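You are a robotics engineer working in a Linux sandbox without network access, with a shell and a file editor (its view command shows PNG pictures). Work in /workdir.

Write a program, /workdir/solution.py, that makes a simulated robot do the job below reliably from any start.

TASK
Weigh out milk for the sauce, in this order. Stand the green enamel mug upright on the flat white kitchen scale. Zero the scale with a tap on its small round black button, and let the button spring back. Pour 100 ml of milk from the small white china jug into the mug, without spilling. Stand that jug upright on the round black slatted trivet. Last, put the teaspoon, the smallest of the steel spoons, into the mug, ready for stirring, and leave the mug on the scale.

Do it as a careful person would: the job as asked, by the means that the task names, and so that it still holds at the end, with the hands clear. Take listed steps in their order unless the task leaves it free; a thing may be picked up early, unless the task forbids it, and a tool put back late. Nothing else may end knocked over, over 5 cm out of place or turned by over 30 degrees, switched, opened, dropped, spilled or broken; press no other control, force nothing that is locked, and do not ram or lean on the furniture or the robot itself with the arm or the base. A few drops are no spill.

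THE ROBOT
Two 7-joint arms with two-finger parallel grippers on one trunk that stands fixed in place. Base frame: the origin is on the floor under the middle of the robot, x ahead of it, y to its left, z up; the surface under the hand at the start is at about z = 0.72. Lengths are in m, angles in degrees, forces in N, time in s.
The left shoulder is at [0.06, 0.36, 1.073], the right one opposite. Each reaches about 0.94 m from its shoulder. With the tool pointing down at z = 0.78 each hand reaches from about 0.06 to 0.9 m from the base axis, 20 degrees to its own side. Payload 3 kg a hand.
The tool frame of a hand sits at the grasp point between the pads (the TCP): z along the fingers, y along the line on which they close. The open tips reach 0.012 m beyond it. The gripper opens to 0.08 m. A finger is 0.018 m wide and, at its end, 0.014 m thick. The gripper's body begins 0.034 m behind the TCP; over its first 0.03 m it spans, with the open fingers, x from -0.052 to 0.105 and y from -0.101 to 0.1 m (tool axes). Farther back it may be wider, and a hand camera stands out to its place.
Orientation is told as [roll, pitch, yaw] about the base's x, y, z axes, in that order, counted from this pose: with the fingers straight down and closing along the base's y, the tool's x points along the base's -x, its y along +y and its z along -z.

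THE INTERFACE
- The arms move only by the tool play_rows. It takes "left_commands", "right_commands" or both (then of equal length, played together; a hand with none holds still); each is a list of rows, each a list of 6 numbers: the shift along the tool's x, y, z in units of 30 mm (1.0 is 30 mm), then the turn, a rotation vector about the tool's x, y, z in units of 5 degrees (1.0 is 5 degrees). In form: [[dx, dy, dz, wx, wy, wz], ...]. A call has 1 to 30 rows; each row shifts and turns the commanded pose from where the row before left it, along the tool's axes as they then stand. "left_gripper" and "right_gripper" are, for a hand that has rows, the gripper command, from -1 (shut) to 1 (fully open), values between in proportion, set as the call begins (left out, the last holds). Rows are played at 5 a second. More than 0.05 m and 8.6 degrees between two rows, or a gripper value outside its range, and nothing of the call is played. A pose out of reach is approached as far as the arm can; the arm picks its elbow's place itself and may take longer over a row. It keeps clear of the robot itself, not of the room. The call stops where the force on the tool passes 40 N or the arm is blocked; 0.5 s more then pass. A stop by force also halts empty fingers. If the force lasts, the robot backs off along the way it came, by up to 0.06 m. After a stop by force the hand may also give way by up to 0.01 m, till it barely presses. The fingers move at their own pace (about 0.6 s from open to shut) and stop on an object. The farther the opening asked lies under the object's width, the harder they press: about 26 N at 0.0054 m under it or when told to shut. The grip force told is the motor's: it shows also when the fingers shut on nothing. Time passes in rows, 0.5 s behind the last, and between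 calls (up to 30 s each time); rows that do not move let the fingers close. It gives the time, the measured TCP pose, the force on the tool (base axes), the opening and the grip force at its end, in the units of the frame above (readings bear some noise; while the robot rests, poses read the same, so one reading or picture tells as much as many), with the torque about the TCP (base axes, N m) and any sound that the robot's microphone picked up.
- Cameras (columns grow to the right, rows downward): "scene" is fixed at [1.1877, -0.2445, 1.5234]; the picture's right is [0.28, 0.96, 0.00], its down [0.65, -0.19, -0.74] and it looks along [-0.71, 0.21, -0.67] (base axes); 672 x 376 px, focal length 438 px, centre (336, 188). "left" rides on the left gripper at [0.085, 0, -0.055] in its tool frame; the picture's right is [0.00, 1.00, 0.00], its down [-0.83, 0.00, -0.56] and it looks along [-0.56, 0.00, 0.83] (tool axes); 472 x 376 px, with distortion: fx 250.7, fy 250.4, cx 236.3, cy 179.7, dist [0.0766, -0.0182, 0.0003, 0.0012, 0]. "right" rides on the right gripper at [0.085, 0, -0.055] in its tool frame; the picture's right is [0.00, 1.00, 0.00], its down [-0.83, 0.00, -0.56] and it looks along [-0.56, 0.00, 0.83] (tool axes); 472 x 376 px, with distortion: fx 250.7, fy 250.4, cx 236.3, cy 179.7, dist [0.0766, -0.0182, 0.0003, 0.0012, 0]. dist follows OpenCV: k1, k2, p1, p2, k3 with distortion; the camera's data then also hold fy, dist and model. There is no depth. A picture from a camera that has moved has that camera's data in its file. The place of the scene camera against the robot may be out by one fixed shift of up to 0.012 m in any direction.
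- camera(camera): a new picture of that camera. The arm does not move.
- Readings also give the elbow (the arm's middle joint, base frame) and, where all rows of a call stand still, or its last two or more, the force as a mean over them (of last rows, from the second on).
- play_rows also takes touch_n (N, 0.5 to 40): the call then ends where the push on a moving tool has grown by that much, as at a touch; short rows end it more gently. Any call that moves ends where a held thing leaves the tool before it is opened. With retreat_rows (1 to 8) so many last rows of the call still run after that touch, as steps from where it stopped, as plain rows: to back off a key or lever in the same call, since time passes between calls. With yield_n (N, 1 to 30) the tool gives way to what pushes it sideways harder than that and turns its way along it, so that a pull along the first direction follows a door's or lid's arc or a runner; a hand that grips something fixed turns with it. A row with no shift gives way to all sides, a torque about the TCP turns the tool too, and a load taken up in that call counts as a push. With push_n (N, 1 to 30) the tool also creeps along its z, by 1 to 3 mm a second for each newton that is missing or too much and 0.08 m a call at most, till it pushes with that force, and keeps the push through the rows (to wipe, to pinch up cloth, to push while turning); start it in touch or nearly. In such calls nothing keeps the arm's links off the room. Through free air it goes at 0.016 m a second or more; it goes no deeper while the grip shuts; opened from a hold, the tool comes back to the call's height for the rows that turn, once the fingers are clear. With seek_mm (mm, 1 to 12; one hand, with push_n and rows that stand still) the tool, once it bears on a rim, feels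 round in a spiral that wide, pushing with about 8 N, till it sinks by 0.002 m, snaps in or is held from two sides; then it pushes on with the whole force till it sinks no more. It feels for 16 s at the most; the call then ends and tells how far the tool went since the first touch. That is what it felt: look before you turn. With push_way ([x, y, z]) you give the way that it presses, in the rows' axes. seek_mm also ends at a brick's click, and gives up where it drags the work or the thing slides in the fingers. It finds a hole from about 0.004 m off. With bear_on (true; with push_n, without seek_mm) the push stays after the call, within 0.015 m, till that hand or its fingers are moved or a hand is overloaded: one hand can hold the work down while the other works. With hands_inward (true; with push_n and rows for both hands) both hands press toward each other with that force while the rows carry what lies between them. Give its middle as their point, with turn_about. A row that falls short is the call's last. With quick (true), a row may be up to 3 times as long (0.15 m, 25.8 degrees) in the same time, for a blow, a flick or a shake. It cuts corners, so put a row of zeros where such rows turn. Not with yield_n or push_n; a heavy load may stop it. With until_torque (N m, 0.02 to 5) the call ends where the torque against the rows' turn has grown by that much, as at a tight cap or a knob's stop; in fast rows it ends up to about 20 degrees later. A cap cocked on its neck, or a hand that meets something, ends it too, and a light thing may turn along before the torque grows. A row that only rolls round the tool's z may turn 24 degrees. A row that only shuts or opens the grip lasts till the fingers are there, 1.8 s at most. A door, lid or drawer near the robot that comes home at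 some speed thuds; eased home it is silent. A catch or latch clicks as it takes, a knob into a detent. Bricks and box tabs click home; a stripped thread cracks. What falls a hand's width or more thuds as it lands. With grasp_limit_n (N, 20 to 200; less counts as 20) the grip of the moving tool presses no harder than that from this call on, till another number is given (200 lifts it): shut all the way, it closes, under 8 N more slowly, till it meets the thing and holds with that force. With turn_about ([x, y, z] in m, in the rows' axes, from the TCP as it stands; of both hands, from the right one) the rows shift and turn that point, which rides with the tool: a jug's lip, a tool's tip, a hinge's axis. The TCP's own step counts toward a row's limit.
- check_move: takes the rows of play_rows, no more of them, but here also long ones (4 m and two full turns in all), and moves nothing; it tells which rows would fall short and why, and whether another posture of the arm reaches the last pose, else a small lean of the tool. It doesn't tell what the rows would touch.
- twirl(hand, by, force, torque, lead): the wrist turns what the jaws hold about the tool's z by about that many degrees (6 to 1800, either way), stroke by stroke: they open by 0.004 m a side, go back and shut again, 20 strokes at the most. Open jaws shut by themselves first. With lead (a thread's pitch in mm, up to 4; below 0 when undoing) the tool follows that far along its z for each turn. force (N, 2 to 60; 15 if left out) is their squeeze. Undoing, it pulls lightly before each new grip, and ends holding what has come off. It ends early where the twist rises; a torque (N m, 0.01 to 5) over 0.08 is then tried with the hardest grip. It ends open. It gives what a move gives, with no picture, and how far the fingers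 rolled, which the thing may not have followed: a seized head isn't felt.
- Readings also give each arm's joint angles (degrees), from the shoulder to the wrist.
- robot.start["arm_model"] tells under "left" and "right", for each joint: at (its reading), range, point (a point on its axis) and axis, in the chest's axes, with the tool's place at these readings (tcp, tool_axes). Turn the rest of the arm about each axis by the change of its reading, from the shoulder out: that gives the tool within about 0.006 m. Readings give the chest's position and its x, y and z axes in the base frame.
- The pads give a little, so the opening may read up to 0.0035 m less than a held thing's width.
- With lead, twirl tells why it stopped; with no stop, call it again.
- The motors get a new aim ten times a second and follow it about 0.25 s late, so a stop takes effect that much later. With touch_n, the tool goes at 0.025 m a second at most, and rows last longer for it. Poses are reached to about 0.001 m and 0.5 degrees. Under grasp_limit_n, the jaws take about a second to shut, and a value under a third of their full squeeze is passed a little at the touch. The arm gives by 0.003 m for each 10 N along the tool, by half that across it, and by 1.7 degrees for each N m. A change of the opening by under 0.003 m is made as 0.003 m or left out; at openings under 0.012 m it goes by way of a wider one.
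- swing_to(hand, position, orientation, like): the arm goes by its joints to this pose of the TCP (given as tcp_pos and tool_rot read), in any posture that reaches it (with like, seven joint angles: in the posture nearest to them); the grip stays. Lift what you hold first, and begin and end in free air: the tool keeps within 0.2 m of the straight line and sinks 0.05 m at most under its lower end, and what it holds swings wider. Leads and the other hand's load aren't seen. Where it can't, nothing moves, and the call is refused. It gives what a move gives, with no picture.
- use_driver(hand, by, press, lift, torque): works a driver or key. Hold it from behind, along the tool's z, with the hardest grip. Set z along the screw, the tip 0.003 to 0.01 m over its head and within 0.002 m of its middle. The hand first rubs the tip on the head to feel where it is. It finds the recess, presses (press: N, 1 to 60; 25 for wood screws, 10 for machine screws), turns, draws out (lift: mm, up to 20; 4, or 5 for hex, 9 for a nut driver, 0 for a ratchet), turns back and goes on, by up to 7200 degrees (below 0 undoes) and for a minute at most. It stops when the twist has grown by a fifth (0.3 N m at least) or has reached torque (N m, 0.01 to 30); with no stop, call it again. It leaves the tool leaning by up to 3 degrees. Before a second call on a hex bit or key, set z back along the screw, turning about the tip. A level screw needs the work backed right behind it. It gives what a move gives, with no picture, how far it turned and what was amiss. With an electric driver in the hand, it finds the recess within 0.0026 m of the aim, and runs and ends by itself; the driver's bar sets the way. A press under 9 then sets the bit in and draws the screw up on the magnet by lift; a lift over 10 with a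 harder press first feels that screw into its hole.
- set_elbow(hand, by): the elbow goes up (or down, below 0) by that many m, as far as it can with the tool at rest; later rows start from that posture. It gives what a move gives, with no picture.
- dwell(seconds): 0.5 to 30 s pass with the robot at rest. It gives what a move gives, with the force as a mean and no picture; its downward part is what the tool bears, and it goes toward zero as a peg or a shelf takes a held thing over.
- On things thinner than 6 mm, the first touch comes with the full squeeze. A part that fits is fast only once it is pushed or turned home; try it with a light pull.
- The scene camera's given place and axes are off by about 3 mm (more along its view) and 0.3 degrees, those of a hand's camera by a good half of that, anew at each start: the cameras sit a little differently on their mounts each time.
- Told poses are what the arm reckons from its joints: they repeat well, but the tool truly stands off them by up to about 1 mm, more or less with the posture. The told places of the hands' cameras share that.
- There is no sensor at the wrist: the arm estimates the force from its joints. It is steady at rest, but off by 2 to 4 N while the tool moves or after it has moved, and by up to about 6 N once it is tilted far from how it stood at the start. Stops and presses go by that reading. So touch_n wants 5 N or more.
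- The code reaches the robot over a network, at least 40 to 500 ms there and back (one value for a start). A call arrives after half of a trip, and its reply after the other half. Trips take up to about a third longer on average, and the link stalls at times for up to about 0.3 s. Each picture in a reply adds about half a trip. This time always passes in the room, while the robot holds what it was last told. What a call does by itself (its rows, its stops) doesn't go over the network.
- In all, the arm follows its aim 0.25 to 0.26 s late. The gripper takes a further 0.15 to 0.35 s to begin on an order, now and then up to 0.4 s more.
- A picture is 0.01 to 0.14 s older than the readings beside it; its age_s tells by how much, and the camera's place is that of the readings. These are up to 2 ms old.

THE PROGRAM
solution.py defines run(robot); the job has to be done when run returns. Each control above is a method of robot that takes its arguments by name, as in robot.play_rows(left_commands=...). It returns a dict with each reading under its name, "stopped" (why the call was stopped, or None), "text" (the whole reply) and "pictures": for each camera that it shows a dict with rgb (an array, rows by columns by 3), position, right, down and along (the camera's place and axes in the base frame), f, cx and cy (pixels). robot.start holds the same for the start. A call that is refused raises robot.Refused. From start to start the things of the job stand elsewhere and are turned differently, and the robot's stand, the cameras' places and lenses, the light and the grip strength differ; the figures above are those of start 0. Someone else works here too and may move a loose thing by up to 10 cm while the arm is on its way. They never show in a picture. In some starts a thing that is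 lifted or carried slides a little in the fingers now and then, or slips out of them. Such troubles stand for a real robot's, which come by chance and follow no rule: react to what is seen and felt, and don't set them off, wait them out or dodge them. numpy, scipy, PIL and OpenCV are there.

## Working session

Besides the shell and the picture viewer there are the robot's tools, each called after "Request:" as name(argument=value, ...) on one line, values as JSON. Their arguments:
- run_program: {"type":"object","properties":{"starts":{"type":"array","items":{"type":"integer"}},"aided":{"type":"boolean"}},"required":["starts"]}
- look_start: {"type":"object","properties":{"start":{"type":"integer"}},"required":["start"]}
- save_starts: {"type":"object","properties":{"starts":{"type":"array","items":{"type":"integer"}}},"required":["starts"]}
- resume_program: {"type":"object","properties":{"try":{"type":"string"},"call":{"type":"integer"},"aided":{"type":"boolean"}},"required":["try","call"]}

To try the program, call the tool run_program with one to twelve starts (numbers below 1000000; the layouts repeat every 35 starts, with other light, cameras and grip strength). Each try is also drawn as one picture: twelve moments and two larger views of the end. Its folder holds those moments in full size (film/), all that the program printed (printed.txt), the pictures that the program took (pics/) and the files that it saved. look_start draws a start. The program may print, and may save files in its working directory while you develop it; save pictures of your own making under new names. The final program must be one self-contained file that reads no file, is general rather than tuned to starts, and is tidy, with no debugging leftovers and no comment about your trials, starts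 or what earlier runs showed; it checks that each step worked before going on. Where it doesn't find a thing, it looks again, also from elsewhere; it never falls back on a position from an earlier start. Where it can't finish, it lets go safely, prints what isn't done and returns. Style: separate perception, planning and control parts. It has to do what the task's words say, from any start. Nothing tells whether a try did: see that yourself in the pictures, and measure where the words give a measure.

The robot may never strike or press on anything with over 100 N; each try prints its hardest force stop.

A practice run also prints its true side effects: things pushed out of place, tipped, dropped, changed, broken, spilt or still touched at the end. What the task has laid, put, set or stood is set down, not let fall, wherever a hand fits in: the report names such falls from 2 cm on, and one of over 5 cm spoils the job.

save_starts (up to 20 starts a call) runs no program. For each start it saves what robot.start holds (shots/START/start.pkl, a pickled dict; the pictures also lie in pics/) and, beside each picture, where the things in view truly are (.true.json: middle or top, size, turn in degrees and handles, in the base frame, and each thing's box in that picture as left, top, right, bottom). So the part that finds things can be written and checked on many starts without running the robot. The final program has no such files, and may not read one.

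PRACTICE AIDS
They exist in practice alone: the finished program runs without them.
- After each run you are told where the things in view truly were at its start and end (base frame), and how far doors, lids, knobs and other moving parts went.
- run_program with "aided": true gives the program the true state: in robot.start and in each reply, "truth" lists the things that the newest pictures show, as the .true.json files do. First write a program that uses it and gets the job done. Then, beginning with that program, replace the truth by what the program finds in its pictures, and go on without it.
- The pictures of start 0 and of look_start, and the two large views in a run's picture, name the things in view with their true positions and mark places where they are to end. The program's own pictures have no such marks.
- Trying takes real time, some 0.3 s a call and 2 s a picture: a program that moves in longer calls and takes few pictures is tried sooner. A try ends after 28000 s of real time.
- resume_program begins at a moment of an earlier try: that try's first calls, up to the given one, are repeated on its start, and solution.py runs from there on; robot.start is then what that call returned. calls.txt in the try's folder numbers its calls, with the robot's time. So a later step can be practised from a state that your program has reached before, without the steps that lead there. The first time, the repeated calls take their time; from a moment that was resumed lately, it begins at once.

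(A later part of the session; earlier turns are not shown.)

View /workdir/view/a.png

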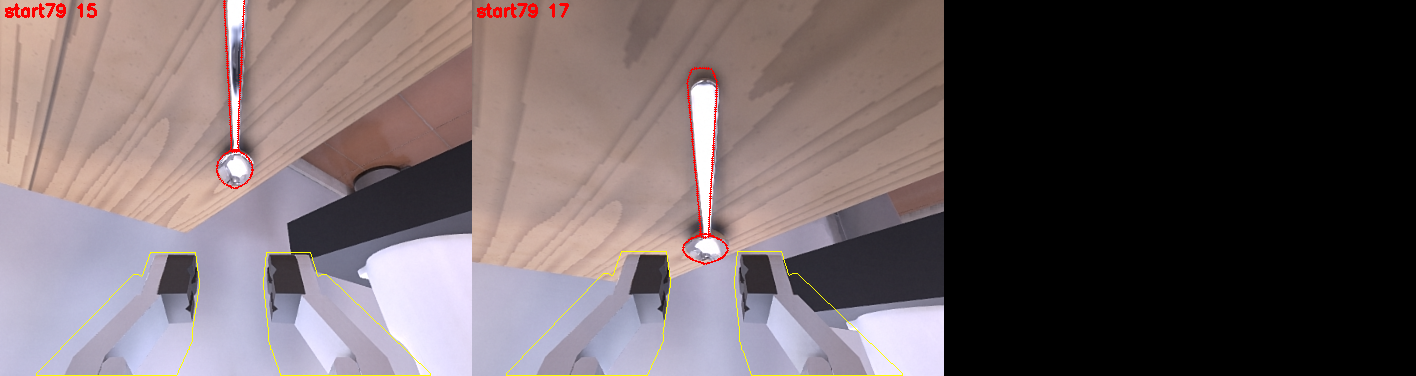

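```bash
cd /workdir && ls && wc -l src/* && cat build.sh && cat src/a_head.py src/b1_see.py
```

```text
build.sh
dev
pics
runs
shots
solution.py
src
start0
view
  199 src/a_head.py
  333 src/b1_see.py
   94 src/b2_relief.py
   61 src/b3_display.py
   65 src/b4_scene.py
  469 src/c_plan.py
   98 src/d1_rig.py
  277 src/d2_work.py
  211 src/d3_job.py
 1807 total
#!/bin/bash
# build.sh dev | final
cd /workdir
if [ "$1" = dev ]; then cat src/*.py dev/truthlib.py dev/wrap.py > solution.py; else cat src/*.py > solution.py; fi
python -c "import ast;ast.parse(open('solution.py').read())" && wc -l solution.py
"""Weigh out milk: mug onto the scale, tare, pour 100 ml, jug onto the trivet, teaspoon into the mug.

A pose is [x, y, z, roll, pitch, yaw] in the base frame, in metres and degrees. A thing's frame
sits in the middle of its foot with z up; x points to the mug's handle, the jug's spout, the
spoon's bowl and away from the scale's display. The hand's frame sits at the TCP with z toward
the wrist and the camera on its -x side.
"""
from collections import namedtuple
from contextlib import suppress
from functools import cache
from itertools import product

import cv2
import numpy as np
from scipy import ndimage
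from scipy.interpolate import CubicSpline, interp1d
from scipy.spatial import cKDTree
from scipy.spatial.transform import Rotation

# ======================================================================================
# Dimensions and geometry
# ======================================================================================

SIDES = ("left", "right")
TABLE = 0.72
MILK_GRAMS = 103  # 100 ml at 1.03 g/ml

MUG_WALL, MUG_RIM, MUG_HEIGHT, MUG_FLOOR = 0.040, 0.043, 0.080, 0.003
MUG_HANDLE = [(0.040, 0.066), (0.052, 0.070), (0.064, 0.067), (0.072, 0.057), (0.073, 0.047),
              (0.067, 0.035), (0.054, 0.026), (0.040, 0.023)]
JUG_PROFILE = [(0.028, 0.0), (0.0335, 0.016), (0.0375, 0.035), (0.0355, 0.052), (0.031, 0.070),
               (0.0295, 0.080), (0.030, 0.090), (0.031, 0.100)]
JUG_HANDLE = [(-0.030, 0.083), (-0.044, 0.087), (-0.058, 0.083), (-0.068, 0.074), (-0.071, 0.063),
              (-0.066, 0.048), (-0.053, 0.034), (-0.037, 0.029)]
JUG_LIP = np.array([0.040, 0.0, 0.100])
# Along the spoon: x, half width, height.
SPOON_PROFILE = np.array([
    (-0.070, 0.0030, 0.001), (-0.066, 0.0045, 0.001), (-0.045, 0.0040, 0.003), (-0.010, 0.0028, 0.009),
    (0.015, 0.0022, 0.013), (0.023, 0.0030, 0.012), (0.028, 0.0085, 0.012), (0.036, 0.0128, 0.012),
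    (0.046, 0.0143, 0.012), (0.056, 0.0128, 0.012), (0.064, 0.0090, 0.012), (0.070, 0.0020, 0.012)])
SCALE_HALF, SCALE_CORNER, SCALE_HEIGHT = (0.110, 0.085), 0.018, 0.018
SCALE_PAN = np.array([0.018, 0.0, SCALE_HEIGHT])
SCALE_BUTTON = np.array([-0.086, -0.055, SCALE_HEIGHT + 0.003])
SCALE_DISPLAY = np.array([-0.086, 0.0, SCALE_HEIGHT])
DISPLAY_HALF = (0.012, 0.030)
TRIVET_RADIUS, TRIVET_HEIGHT = 0.090, 0.018

TOOL_AXES = np.diag([-1.0, 1.0, -1.0])  # the robot's tool axes in the hand's frame
CAMERA_PLACE = np.array([-0.085, 0.0, 0.055])
CAMERA_SLANT = 34.2
FINGER_REACH = 0.012
FULL_OPENING = 0.08
UP = np.array([0.0, 0.0, 1.0])


class Setback(Exception):
    """Something is not as expected; the step is to be taken up again."""


class Unfinished(Exception):
    """A step cannot be completed."""


def make_pose(position, roll=0.0, pitch=0.0, yaw=0.0):
    return np.array([*position, roll, pitch, yaw], float)


def axes(pose):
    """Rotation matrices of one pose or of an array of poses."""
    angles = np.radians(np.asarray(pose)[..., 3:])
    (cr, cp, cy), (sr, sp, sy) = np.moveaxis(np.cos(angles), -1, 0), np.moveaxis(np.sin(angles), -1, 0)
    cells = [cy * cp, cy * sp * sr - sy * cr, cy * sp * cr + sy * sr,
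             sy * cp, sy * sp * sr + cy * cr, sy * sp * cr - cy * sr,
             -sp, cp * sr, cp * cr]
    return np.stack(cells, -1).reshape(angles.shape[:-1] + (3, 3))


def pose_from(position, matrix):
    angles = [np.arctan2(matrix[..., 2, 1], matrix[..., 2, 2]), -np.arcsin(np.clip(matrix[..., 2, 0], -1, 1)),
              np.arctan2(matrix[..., 1, 0], matrix[..., 0, 0])]
    return np.concatenate([position, np.degrees(np.stack(angles, -1))], -1)


def to_world(pose, points):
    return np.asarray(points) @ axes(pose).T + pose[:3]


def compose(outer, inner):
    """A pose given in the frame of another, or of each of an array of others, in the base frame."""
    turn = axes(outer)
    return pose_from(outer[..., :3] + turn @ inner[:3], turn @ axes(inner))


def invert(pose):
    back = axes(pose).T
    return pose_from(-back @ pose[:3], back)


def raised(pose, by):
    return pose + [0, 0, by, 0, 0, 0]


def at_height(pose, z):
    return raised(pose, z - pose[2])


def wrap(angle):
    return (angle + 180.0) % 360.0 - 180.0


def heading(angle):
    angle = np.radians(angle)
    return np.stack([np.cos(angle), np.sin(angle), np.zeros_like(angle)], -1)


def bearing(vector):
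    return np.degrees(np.arctan2(vector[1], vector[0]))


def flat_distance(a, b):
    return np.hypot(a[0] - b[0], a[1] - b[1])


def angle_between(a, b):
    """Angle between the orientations of two poses, or of one and each of an array."""
    return np.degrees(np.arccos(np.clip(((axes(a) * axes(b)).sum((-2, -1)) - 1) / 2, -1, 1)))


def near(a, b, distance, angle):
    return np.linalg.norm(a[:3] - b[:3]) <= distance and angle_between(a, b) <= angle


def tilt_of(pose):
    return np.degrees(np.arccos(np.clip(axes(pose)[2, 2], -1, 1)))


def unwrapped(poses):
    """The poses as an array in which each angle follows the one before it the short way."""
    path = np.array(poses, float)
    path[1:, 3:] = path[0, 3:] + np.cumsum(wrap(np.diff(path[:, 3:], axis=0)), axis=0)
    return path


def ring(radius, z, count=36):
    return radius * heading(np.arange(count) * 360.0 / count) + z * UP


def box_points(xs, ys, zs, spacing=0.008):
    """Points that cover the sides and the underside of a box."""
    ticks = [np.linspace(a, b, int(np.ceil(abs(b - a) / spacing)) + 1) for a, b in (xs, ys, zs)]
    points = np.array(list(product(*ticks)))
    return points[np.isin(points[:, 0], xs) | np.isin(points[:, 1], ys) | (points[:, 2] == zs[0])]


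def finger_points(opening):
    inner = opening / 2
    one = np.vstack([box_points((-0.009, 0.009), (inner, inner + 0.014), (-FINGER_REACH, 0.012)),
                     box_points((-0.011, 0.011), (inner + 0.002, inner + 0.026), (0.016, 0.035))])
    return np.vstack([one, one * [1, -1, 1]])


def jug_ring(radius, z, count=36):
    """A level section of the jug's outside, drawn out to the spout near the top."""
    angles = wrap(np.arange(count) * 360.0 / count)
    spout = (JUG_LIP[0] - JUG_PROFILE[-1][0]) * np.clip((z - 0.078) / 0.022, 0, 1)
    return (radius + spout * np.exp(-(np.abs(angles) / 24.0) ** 1.6))[:, None] * heading(angles) + z * UP


def handle_points(curve, half_width):
    return np.array([(x, y, z) for x, z in curve for y in (-half_width, half_width)])


HAND_BODY = np.vstack([box_points((-0.031, 0.031), (-0.103, 0.103), (0.035, 0.105), 0.012),
                       box_points((0.031, 0.052), (-0.021, 0.021), (0.043, 0.081)),
                       box_points((-0.106, -0.068), (-0.016, 0.016), (0.036, 0.082), 0.012),
                       box_points((-0.068, -0.031), (-0.006, 0.006), (0.062, 0.095), 0.012),
                       ring(0.05, 0.14, 12), ring(0.055, 0.2, 12)])
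# The solid parts of each thing that is carried, as points in its own frame.
SOLIDS = {
    "mug": np.vstack([ring(MUG_WALL, 0), ring(MUG_RIM, MUG_HEIGHT), handle_points(MUG_HANDLE, 0.008)]),
    "jug": np.vstack([jug_ring(np.interp(z, *np.array(JUG_PROFILE).T[::-1]), z, 24)
                      for z in np.linspace(0, 0.1, 15)] + [handle_points(JUG_HANDLE, 0.008)]),
    "spoon": np.vstack([SPOON_PROFILE * [1, side, 1] for side in (-1, 1)] + [[0.046, 0, 0]]),
}

# Discs (x, radius, height) that cover each thing, seen from above.
FOOTPRINTS = {
    "mug": [(0, MUG_RIM, MUG_HEIGHT), (0.050, 0.012, 0.074), (0.066, 0.012, 0.07)],
    "jug": [(0, 0.039, 0.1), (-0.046, 0.012, 0.092), (-0.064, 0.012, 0.087)],
    "spoon": [(x, 0.008, 0.012) for x in np.arange(-0.065, 0.03, 0.01)] + [(0.048, 0.02, 0.014)],
    "scale": [(x, SCALE_HALF[1] + 0.005, SCALE_HEIGHT) for x in (-0.035, 0, 0.035)],
    "trivet": [(0, TRIVET_RADIUS, TRIVET_HEIGHT)],
}
# Discs (radius, height over the thing's foot) that cover a carried thing and the hand, seen from below.
UNDERSIDES = {
    "mug": [(0.045, 0), (0.08, 0.02), (0.12, 0.045), (0.15, 0.085)],
    "jug": [(0.042, 0), (0.078, 0.024), (0.115, 0.115)],
    "spoon": [(0.08, 0), (0.155, 0.025)],
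}


# ======================================================================================
# Perception
# ======================================================================================

class View:
    """A picture from a hand's camera, with the geometry to look up points of the room in it."""

    def __init__(self, picture, hand, opening, camera_offset=(0, 0, 0)):
        self.origin = picture["position"] + axes(hand) @ camera_offset
        self.axes = np.array([picture[name] for name in ("right", "down", "along")], float)
        self.focal = np.array([picture["f"], picture.get("fy", picture["f"])], float)
        self.centre = np.array([picture["cx"], picture["cy"]], float) - 0.5
        self.lens = [float(k) for k in picture.get("dist", np.zeros(5))]
        self.rgb = np.asarray(picture["rgb"], np.float32)
        red, green, blue = np.moveaxis(np.log(cv2.GaussianBlur(self.rgb, (0, 0), 0.6) + 6), 2, 0)
        shown = np.ones(red.shape, np.float32)
        for side, piece in product((1, -1), FINGER_PIECES):
            corners = self.project(to_world(hand, (piece + [0, opening / 2, 0]) * [1, side, 1]))
            cv2.fillConvexPoly(shown, cv2.convexHull(corners.round().astype(np.int32)), 0)
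        # Coolness, greenness and lightness; their differences do not depend on the light's colour.
        self.tones = np.dstack([blue - red, green - (red + blue) / 2, (red + green + blue) / 3,
                                cv2.erode(shown, np.ones((5, 5)))])
        self.wood = self._find_wood()

    def _find_wood(self):
        """Mask of the bare table top, which is the warmest of the tones that cover much of it."""
        tones = self.sample(self.tones, Relief.places[60:150:2, 40:260:2] + TABLE * UP).reshape(-1, 4)
        tones = tones if tones[:, 3].sum() > 600 else self.tones[::4, ::4].reshape(-1, 4)
        tones = tones[tones[:, 3] > 0.999]
        typical = np.median(tones[np.abs(tones[:, 0] - np.percentile(tones[:, 0], 30)) < 0.07], axis=0)
        cool, green, light, _ = np.moveaxis(cv2.GaussianBlur(self.tones, (0, 0), 0.7) - typical, 2, 0)
        return ((cool > -0.24) & (cool < 0.14) & (np.abs(green) < 0.07) & (light > -0.9)).astype(np.float32)

    def project(self, points):
        local = ((points - self.origin) @ self.axes.T).astype(np.float32)
        x, y = np.moveaxis(np.clip(local[..., :2] / np.maximum(local[..., 2:], 1e-3), -1.3, 1.3), -1, 0)
        k1, k2, p1, p2, k3 = self.lens
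        rr = x * x + y * y
        gain = 1 + rr * (k1 + rr * (k2 + rr * k3)) + 2 * (p1 * y + p2 * x)
        return (np.stack([x * gain + p2 * rr, y * gain + p1 * rr], -1) * self.focal + self.centre).astype(np.float32)

    def sample(self, image, points):
        """The image's values at a two-dimensional array of points; zero outside the picture."""
        return cv2.remap(image, self.project(points), None, cv2.INTER_LINEAR)

    def silhouette(self, things, balls=()):
        """Mask of the pixels that the things and the balls (centre, radius) cover, with a margin."""
        shapes = [to_world(pose, outline.pieces) for kind, pose in things.items() for outline in OUTLINES[kind]]
        shapes += [[centre + radius * BALL] for centre, radius in balls if (centre - self.origin) @ self.axes[2] > radius]
        mask = np.zeros(self.wood.shape, np.uint8)
        for shape in shapes:
            for piece in self.project(np.array(shape)):
                cv2.fillConvexPoly(mask, cv2.convexHull(piece.round().astype(np.int32)), 1)
        return cv2.dilate(mask, np.ones((9, 9))) > 0

    def hide(self, things, balls=()):
        """Leave what the things and the balls cover out of all further look-ups."""
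        self.tones[self.silhouette(things, balls), 3] = 0

    def verdicts(self, things):
        """For each pixel: -1 for bare table, 1 for clutter, 0 for the fingers and the known things."""
        other = ndimage.binary_opening(self.wood < 0.5, np.ones((2, 2)))
        other |= ndimage.binary_fill_holes(ndimage.binary_closing(other, iterations=2))
        return (np.where(other, ~self.silhouette(things), -1) * (self.tones[..., 3] > 0.5)).astype(np.float32)

    def pixel_size(self, point):
        return np.linalg.norm(point[:3] - self.origin) / self.focal[0]

    def outline(self, pieces, spacing):
        """Points on the outline of a union of convex pieces, and the outward directions there."""
        local = (pieces - self.origin) @ self.axes.T
        depth = np.maximum(local[..., 2], 0.01)
        flat = np.clip(local[..., :2] / depth[..., None], -3, 3)
        low, high = np.clip([flat.min((0, 1)), flat.max((0, 1))], -1.1, 1.1)
        zoom = 400 / max((high - low).max(), 0.01)
        canvas = np.zeros((408, 408), np.uint8)
        for piece in ((flat - low) * zoom + 4) * 16:
            cv2.fillConvexPoly(canvas, cv2.convexHull(piece.astype(np.int32)), 1, shift=4)
        step = max(2, int(spacing / depth.mean() * zoom))
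        found = [np.zeros((0, 4))]
        for chain in cv2.findContours(canvas, cv2.RETR_LIST, cv2.CHAIN_APPROX_NONE)[0]:
            chain = chain[:, 0]
            along = (np.roll(chain, -4, 0) - np.roll(chain, 4, 0))[::step]
            if len(chain) > 30:
                found.append(np.c_[(chain[::step] - 4) / zoom + low, -along[:, 1], along[:, 0]])
        found = np.vstack(found)
        nearest = cKDTree(flat.reshape(-1, 2)).query(found[:, :2])[1]
        points = np.c_[found[:, :2], np.ones(len(found))] * depth.reshape(-1, 1)[nearest]
        outward = found[:, 2:] / np.maximum(np.linalg.norm(found[:, 2:], axis=1, keepdims=True), 1e-6)
        return points @ self.axes + self.origin, outward @ self.axes[:2]


def rings(count, *sections):
    return np.vstack([ring(radius, z, count) for radius, z in sections])


def joined(sections):
    """Convex pieces that link each section of a shape to the next."""
    return np.array([np.vstack(pair) for pair in zip(sections, sections[1:])])


def strap(curve, half_width, half_thickness):
    """Pieces of a handle that follows a curve in the x-z plane."""
    curve = np.array(curve)
    knots = np.arange(len(curve))
    path = CubicSpline(knots, curve)(np.linspace(0, knots[-1], 2 * len(curve)))
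    blob = np.array([(x, y, z) for x, z in half_thickness * ring(1, 0, 12)[:, :2] for y in (-half_width, half_width, 0)])
    return joined([blob + [x, 0, z] for x, z in path])


def slab(half, corner, low, high):
    arcs = ring(1, 0, 36) @ axes(make_pose((0, 0, 0), yaw=5)).T
    rim = corner * arcs + np.sign(arcs) * [half[0] - corner, half[1] - corner, 0]
    rim = np.vstack([np.linspace(a, b, 6, endpoint=False) for a, b in zip(rim, np.roll(rim, -1, 0))])
    return joined([rim + low * UP, rim + high * UP])


def hoop(radius, z, thickness):
    section = thickness * ring(1, 0, 12)[:, [0, 2, 1]] + [radius, 0, z]
    return joined([to_world(make_pose((0, 0, 0), yaw=yaw), section) for yaw in range(0, 361, 10)])


BALL = np.vstack([ring(np.sqrt(1 - z * z), z, 10) for z in (-0.9, -0.5, 0, 0.5, 0.9)])
OPEN_PAD = np.array(list(product((-0.0062, 0.0082), (0.0395, 0.0501), (-0.0118, 0.0047))))
FINGER_PIECES = [np.array(list(product((-0.009, 0.009), (0, 0.015), (-0.011, 0.012)))),
                 np.array([(x, y, z) for x in (-0.012, 0.012)
                           for y, z in ((0, 0.008), (0.017, 0), (0.031, 0.035), (0.033, 0.07), (0.003, 0.07))])]

# How tones rise from outside an outline to inside it: weights of coolness, greenness, lightness.
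PALE, DARK, GREEN, ENAMEL, STEEL, SHADED, GLASS = np.array(
    [(4, 0, 1.5), (1, 0, -4), (1, 7, -0.8), (3, -10, 1.5), (6, 0, 0), (0, 0, -6), (5, 10, -4)], float)

# An outline is that of some convex pieces, with the tone step across it, how deep inside that tone
# is probed, and its share of the score. A beacon has pairs of points in and around a thing that
# serve from any side; tried on a grid of some spacing, it places the thing's anchor within the slack.
Outline = namedtuple("Outline", "pieces tone depth share")
Beacon = namedtuple("Beacon", "inside outside tone spacing slack")
OUTLINES = {
    "mug": [Outline(np.vstack([joined([ring(MUG_WALL - 0.003, 0), ring(MUG_WALL, 0.006), ring(MUG_WALL, 0.04),
                                       ring(MUG_WALL, MUG_HEIGHT - 0.004), ring(MUG_RIM + 0.001, MUG_HEIGHT - 0.001)]),
                               strap(MUG_HANDLE, 0.006, 0.0012)]), GREEN, 0.003, 0.45),
            Outline(hoop(MUG_RIM, MUG_HEIGHT - 0.0007, 0.0014), DARK, 0.0014, 0.25),
            Outline(ring(MUG_RIM - 0.0014, MUG_HEIGHT)[None], ENAMEL, 0.008, 0.3)],
    "jug": [Outline(np.vstack([joined([jug_ring(radius, z) for radius, z in JUG_PROFILE]),
                               strap(JUG_HANDLE, 0.006, 0.0045)]), PALE, 0.004, 0.85),
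            Outline(jug_ring(JUG_PROFILE[-1][0] - 0.003, 0.1)[None], SHADED, 0.002, 0.15)],
    "spoon": [Outline(joined([ring(1, 0, 8)[:, [2, 0, 1]] * [0, half, 0.001] + [x, 0, z] for x, half, z in part]),
                      STEEL, 0.002, 0.5) for part in (SPOON_PROFILE[:6], SPOON_PROFILE[5:])],
    "scale": [Outline(slab(SCALE_HALF, SCALE_CORNER, 0.004, SCALE_HEIGHT), PALE, 0.012, 0.76),
              Outline((SCALE_BUTTON + ring(0.009, -0.0005))[None], DARK, 0.002, 0.12),
              Outline(SCALE_DISPLAY + slab(DISPLAY_HALF, 0.001, 0, 0), GLASS, 0.002, 0.12)],
    "trivet": [Outline(joined([ring(TRIVET_RADIUS, z, 72) for z in (TRIVET_HEIGHT - 0.006, TRIVET_HEIGHT)]),
                       DARK, 0.006, 1.0)],
    "pads": [Outline(np.array([OPEN_PAD, OPEN_PAD * [1, -1, 1]]), SHADED / 2, 0.003, 1.0)],
}
BEACONS = {
    "mug": [Beacon(rings(12, (0.037, 0.008), (0.04, 0.04), (0.04, 0.065), (0.043, 0.079)),
                   rings(12, (0.062, 0.0), (0.062, 0.04), (0.062, 0.085), (0.03, 0.08)),
                   np.array([1.5, 7.0, -1.5]), 0.008, 0.02),
            Beacon(rings(12, (0.043, 0.079), (0.043, 0.079)), rings(12, (0.037, 0.08), (0.049, 0.08)),
                   SHADED / 2, 0.003, 0.004)],
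    "jug": [Beacon(rings(10, (0.026, 0.02), (0.026, 0.05), (0.026, 0.09)),
                   rings(10, (0.056, 0.0), (0.056, 0.05), (0.056, 0.11)), PALE, 0.008, 0.018)],
    "spoon": [Beacon(rings(12, (0.005, 0.01), (0.009, 0.01)), ring(0.029, 0.005, 24), STEEL, 0.005, 0.01)],
    "scale": [Beacon(rings(12, (0.04, 0.018), (0.072, 0.018)), ring(0.135, 0.0, 24), PALE, 0.008, 0.036)],
    "trivet": [Beacon(ring(0.084, 0.016, 24), ring(0.105, 0.0, 24), DARK, 0.008, 0.015)],
}
ANCHORS = {kind: np.array([0.046 * (kind == "spoon"), 0, 0]) for kind in BEACONS}
Sighting = namedtuple("Sighting", "score pose")
UNSEEN = Sighting(0.0, np.zeros(6))


def best_of(sightings):
    return max(sightings, key=lambda sighting: sighting.score)


def contrast(view, inside, outside, weights):
    """For each row of point pairs: summed agreement with the expected tone steps, and pairs seen."""
    inner, outer = view.sample(view.tones, inside), view.sample(view.tones, outside)
    seen = np.minimum(inner[..., 3], outer[..., 3]) > 0.999
    return (np.tanh((inner - outer)[..., :3] @ weights) * seen).sum(-1), seen.sum(-1)


def outline_votes(kind, views, pose, reach, frame, shifts):
    """For each outline: its share, and for each shift its agreement and the part seen, in whole outlines."""
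    turns = axes(frame) @ axes(shifts) @ axes(frame).T
    pivots = to_world(frame, shifts[:, :3])[:, None]
    for pieces, weights, depth, share in OUTLINES[kind]:
        votes, most = np.zeros((2, len(shifts))), 1
        for view in views:
            points, outward = view.outline(to_world(pose, pieces), max(0.002, reach / 2, 2.5 * view.pixel_size(pose)))
            if len(points):
                width = max(reach, 1.2 * view.pixel_size(pose))
                pair = [(points + by * outward - frame[:3]) @ turns.transpose(0, 2, 1) + pivots
                        for by in (-min(width, depth), width)]
                votes += contrast(view, *pair, weights)
                most = max(most, len(points))
        yield share, *votes / most


def outline_scores(kind, views, pose, reach, frame=None, shifts=np.zeros((1, 6))):
    """How well the thing's outlines lie on edges, for each shift of its pose within the frame.

    An outline is marked down if much of it is out of view.
    """
    votes = outline_votes(kind, views, pose, reach, pose if frame is None else frame, shifts)
    return sum(share * agreement / np.maximum(seen, 0.65) for share, agreement, seen in votes)


def glimpse(kind, view, pose):
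    """Scores of just the part of a thing that is in view, at its pose and elsewhere, and that part's size."""
    shifts = level_shifts(0.09, 61)
    here = np.hypot(*shifts.T[:2]) < 0.012
    votes = outline_votes(kind, [view], pose, 0.002 if kind == "mug" else 0.004, pose, shifts)
    agreement, seen = sum(share * np.array(pair) for share, *pair in votes)
    part = seen[here].mean()
    scores = agreement / np.maximum(seen, max(part, 0.1))
    return scores[here].max(), scores[~here].max(), part


def fit(kind, views, pose, frame=None, free=(0, 1, 5), span=(0.012, 12.0), rounds=4):
    """Slide and turn a pose, along the free coordinates of a frame, till its outlines fit best."""
    free = free[:2] if kind == "trivet" else free
    grid = np.array(list(product(np.linspace(-1, 1, 7), repeat=len(free))))
    shifts = np.zeros((len(grid), 6))
    shifts[:, free] = grid * np.repeat(span, 3)[list(free)]
    for stage in range(rounds):
        pivot = pose if frame is None else frame
        scaled = shifts / 2.2 ** stage
        scores = outline_scores(kind, views, pose, max(0.0012, span[0] / 2.5 / 2 ** stage), pivot, scaled)
        weights = np.exp((scores - scores.max()) / 0.01)
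        pose = compose(compose(pivot, weights @ scaled / weights.sum()), compose(invert(pivot), pose))
    return Sighting(outline_scores(kind, views, pose, 0.002)[0], pose)


def likely_places(kind, beacon, views, foot, centre, half):
    """The places within a box at which a beacon answers, the likeliest first."""
    xs, ys = (c + np.arange(-h, h, beacon.spacing) for c, h in zip(centre, half))
    places = np.array(list(product(xs, ys, [foot])))
    agreement, seen = np.zeros((2, len(places)))
    for view, part in product(views, np.array_split(np.arange(len(places)), len(places) // 8000 + 1)):
        outside = places[part, None] + beacon.outside
        more, pairs = contrast(view, places[part, None] + beacon.inside, outside, beacon.tone)
        agreement[part] += more * (view.sample(view.wood, outside).mean(1) ** 2 if kind == "spoon" else 1)
        seen[part] += pairs
    scores = (agreement / (seen + 0.3 * len(beacon.inside))).reshape(len(xs), len(ys))
    peaks = np.flatnonzero((scores == ndimage.maximum_filter(scores, 7)) & (scores > 0.1))
    return places[peaks[np.argsort(-scores.flat[peaks])]]


def level_shifts(half, count):
    return np.pad(list(product(np.linspace(-half, half, count), repeat=2)), ((0, 0), (0, 4)))


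def best_turns(kind, views, place, slack, count):
    """The best rough poses of a thing with its anchor near a place, each turned another way."""
    shifts = level_shifts(slack, 5)
    poses = [make_pose(place - ANCHORS[kind][0] * heading(yaw), yaw=yaw)
             for yaw in np.arange(0.0, 360, {"trivet": 360, "spoon": 8}.get(kind, 12))]
    table = np.array([outline_scores(kind, views, pose, slack / 2, pose, shifts) for pose in poses])
    scores = table.max(1)
    scores[scores < ndimage.maximum_filter1d(scores, 5, mode="wrap")] = -1
    return [compose(poses[i], shifts[table[i].argmax()]) for i in np.argsort(-scores)[:count]]


def vetted(kind, views, sighting):
    """Mark down look-alikes: a teaspoon whose steel goes on past an end, a trivet without bare table around it."""
    doubts = []
    if kind == "spoon":
        inside, *sides = (to_world(sighting.pose, [[(end * x, y, 0.005) for x in (0.078, 0.084, 0.09)] for end in (-1, 1)])
                          for y in (0, -0.025, 0.025))
        doubts = [np.min([contrast(view, inside, side, STEEL)[0] for side in sides], 0).max() / 3 for view in views]
    if kind == "trivet":
        around = to_world(sighting.pose, ring(TRIVET_RADIUS + 0.015, 0.01)[None])
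        doubts = [(view.sample(view.tones, around)[..., 3] * (1 - view.sample(view.wood, around))).mean() for view in views]
    return sighting._replace(score=sighting.score * (1 - 0.5 * max(0, sum(doubts)) / max(1, len(views))))


def refit(kind, view, pose):
    """The fit of a thing at about its place, turned as before unless another way fits clearly better."""
    kept = best_of(fit(kind, [view], pose, span=span) for span in ((0.012, 12.0), (0.003, 3.0)))
    turn = best_turns(kind, [view], to_world(kept.pose, ANCHORS[kind]), 0.004, 1)[0]
    turned = fit(kind, [view], turn, span=(0.004, 9.0))
    return vetted(kind, [view], turned if turned.score > kept.score + 0.04 else kept)


def corroborated(kind, views, sighting):
    """Score a sighting by the two views that show it best, allowing each camera a small error of its own."""
    scores = sorted(vetted(kind, [view], fit(kind, [view], sighting.pose, span=(0.003, 2.0), rounds=2)).score
                    for view in views)
    return sighting._replace(score=np.mean(scores[-2:]))


def search(kind, views, foot=TABLE, centre=(0.58, 0.0), half=(0.42, 0.66), count=8):
    """The best fit of a thing that stands within a box, turned any way."""
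    rough, sightings = [], [UNSEEN]
    for beacon in BEACONS[kind]:
        for place in likely_places(kind, beacon, views, foot, centre, half)[:count // len(BEACONS[kind])]:
            showing = [view for view in views if view.sample(view.tones, place + ring(0.03, 0.02, 6)[None])[..., 3].any()]
            pose = best_turns(kind, showing, place, beacon.slack, 1)[0]
            sighting = fit(kind, showing, pose, span=(0.6 * beacon.slack, 9.0), rounds=3)
            rough.append((vetted(kind, showing, sighting), showing))
    for sighting, showing in sorted(rough, key=lambda pair: -pair[0].score)[:3]:
        turns = best_turns(kind, showing, to_world(sighting.pose, ANCHORS[kind]), 0.004, 2)
        sighting = best_of(vetted(kind, showing, fit(kind, showing, pose, span=(0.005, 9.0))) for pose in turns)
        sightings.append(corroborated(kind, views, sighting))
    return best_of(sightings)


def camera_offset(picture, hand, elsewhere):
    """How far, in the hand's frame, a camera sits from its told place, going by the open finger pads.

    A second picture, taken elsewhere, makes up for dark things behind the dark pads.
    """
    view = View(dict(picture, rgb=np.maximum(picture["rgb"], elsewhere["rgb"])), hand, FULL_OPENING)
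    view.tones[..., 3] = 1
    pads = fit("pads", [view], hand, free=(0, 1, 2), rounds=5)
    return -to_world(invert(hand), pads.pose[:3]) * (pads.score > 0.5)


def fit_hold(kind, view, hand, hold, margin):
    """The hand's pose in the frame of the thing it holds, which may have slid or swung between the pads.

    A change counts only if it betters the score by the margin.
    """
    expected = compose(hand, invert(hold))
    best = Sighting(outline_scores(kind, [view], expected, 0.002)[0] + margin, expected)
    for swing in (0, -16, 16):
        start = compose(compose(hand, make_pose((0, 0, 0), pitch=swing)), invert(hold))
        best = best_of([best, fit(kind, [view], start, hand, (0, 2, 4), (0.009, 12.0), 5)])
    return Sighting(best.score, compose(invert(best.pose), hand))
```

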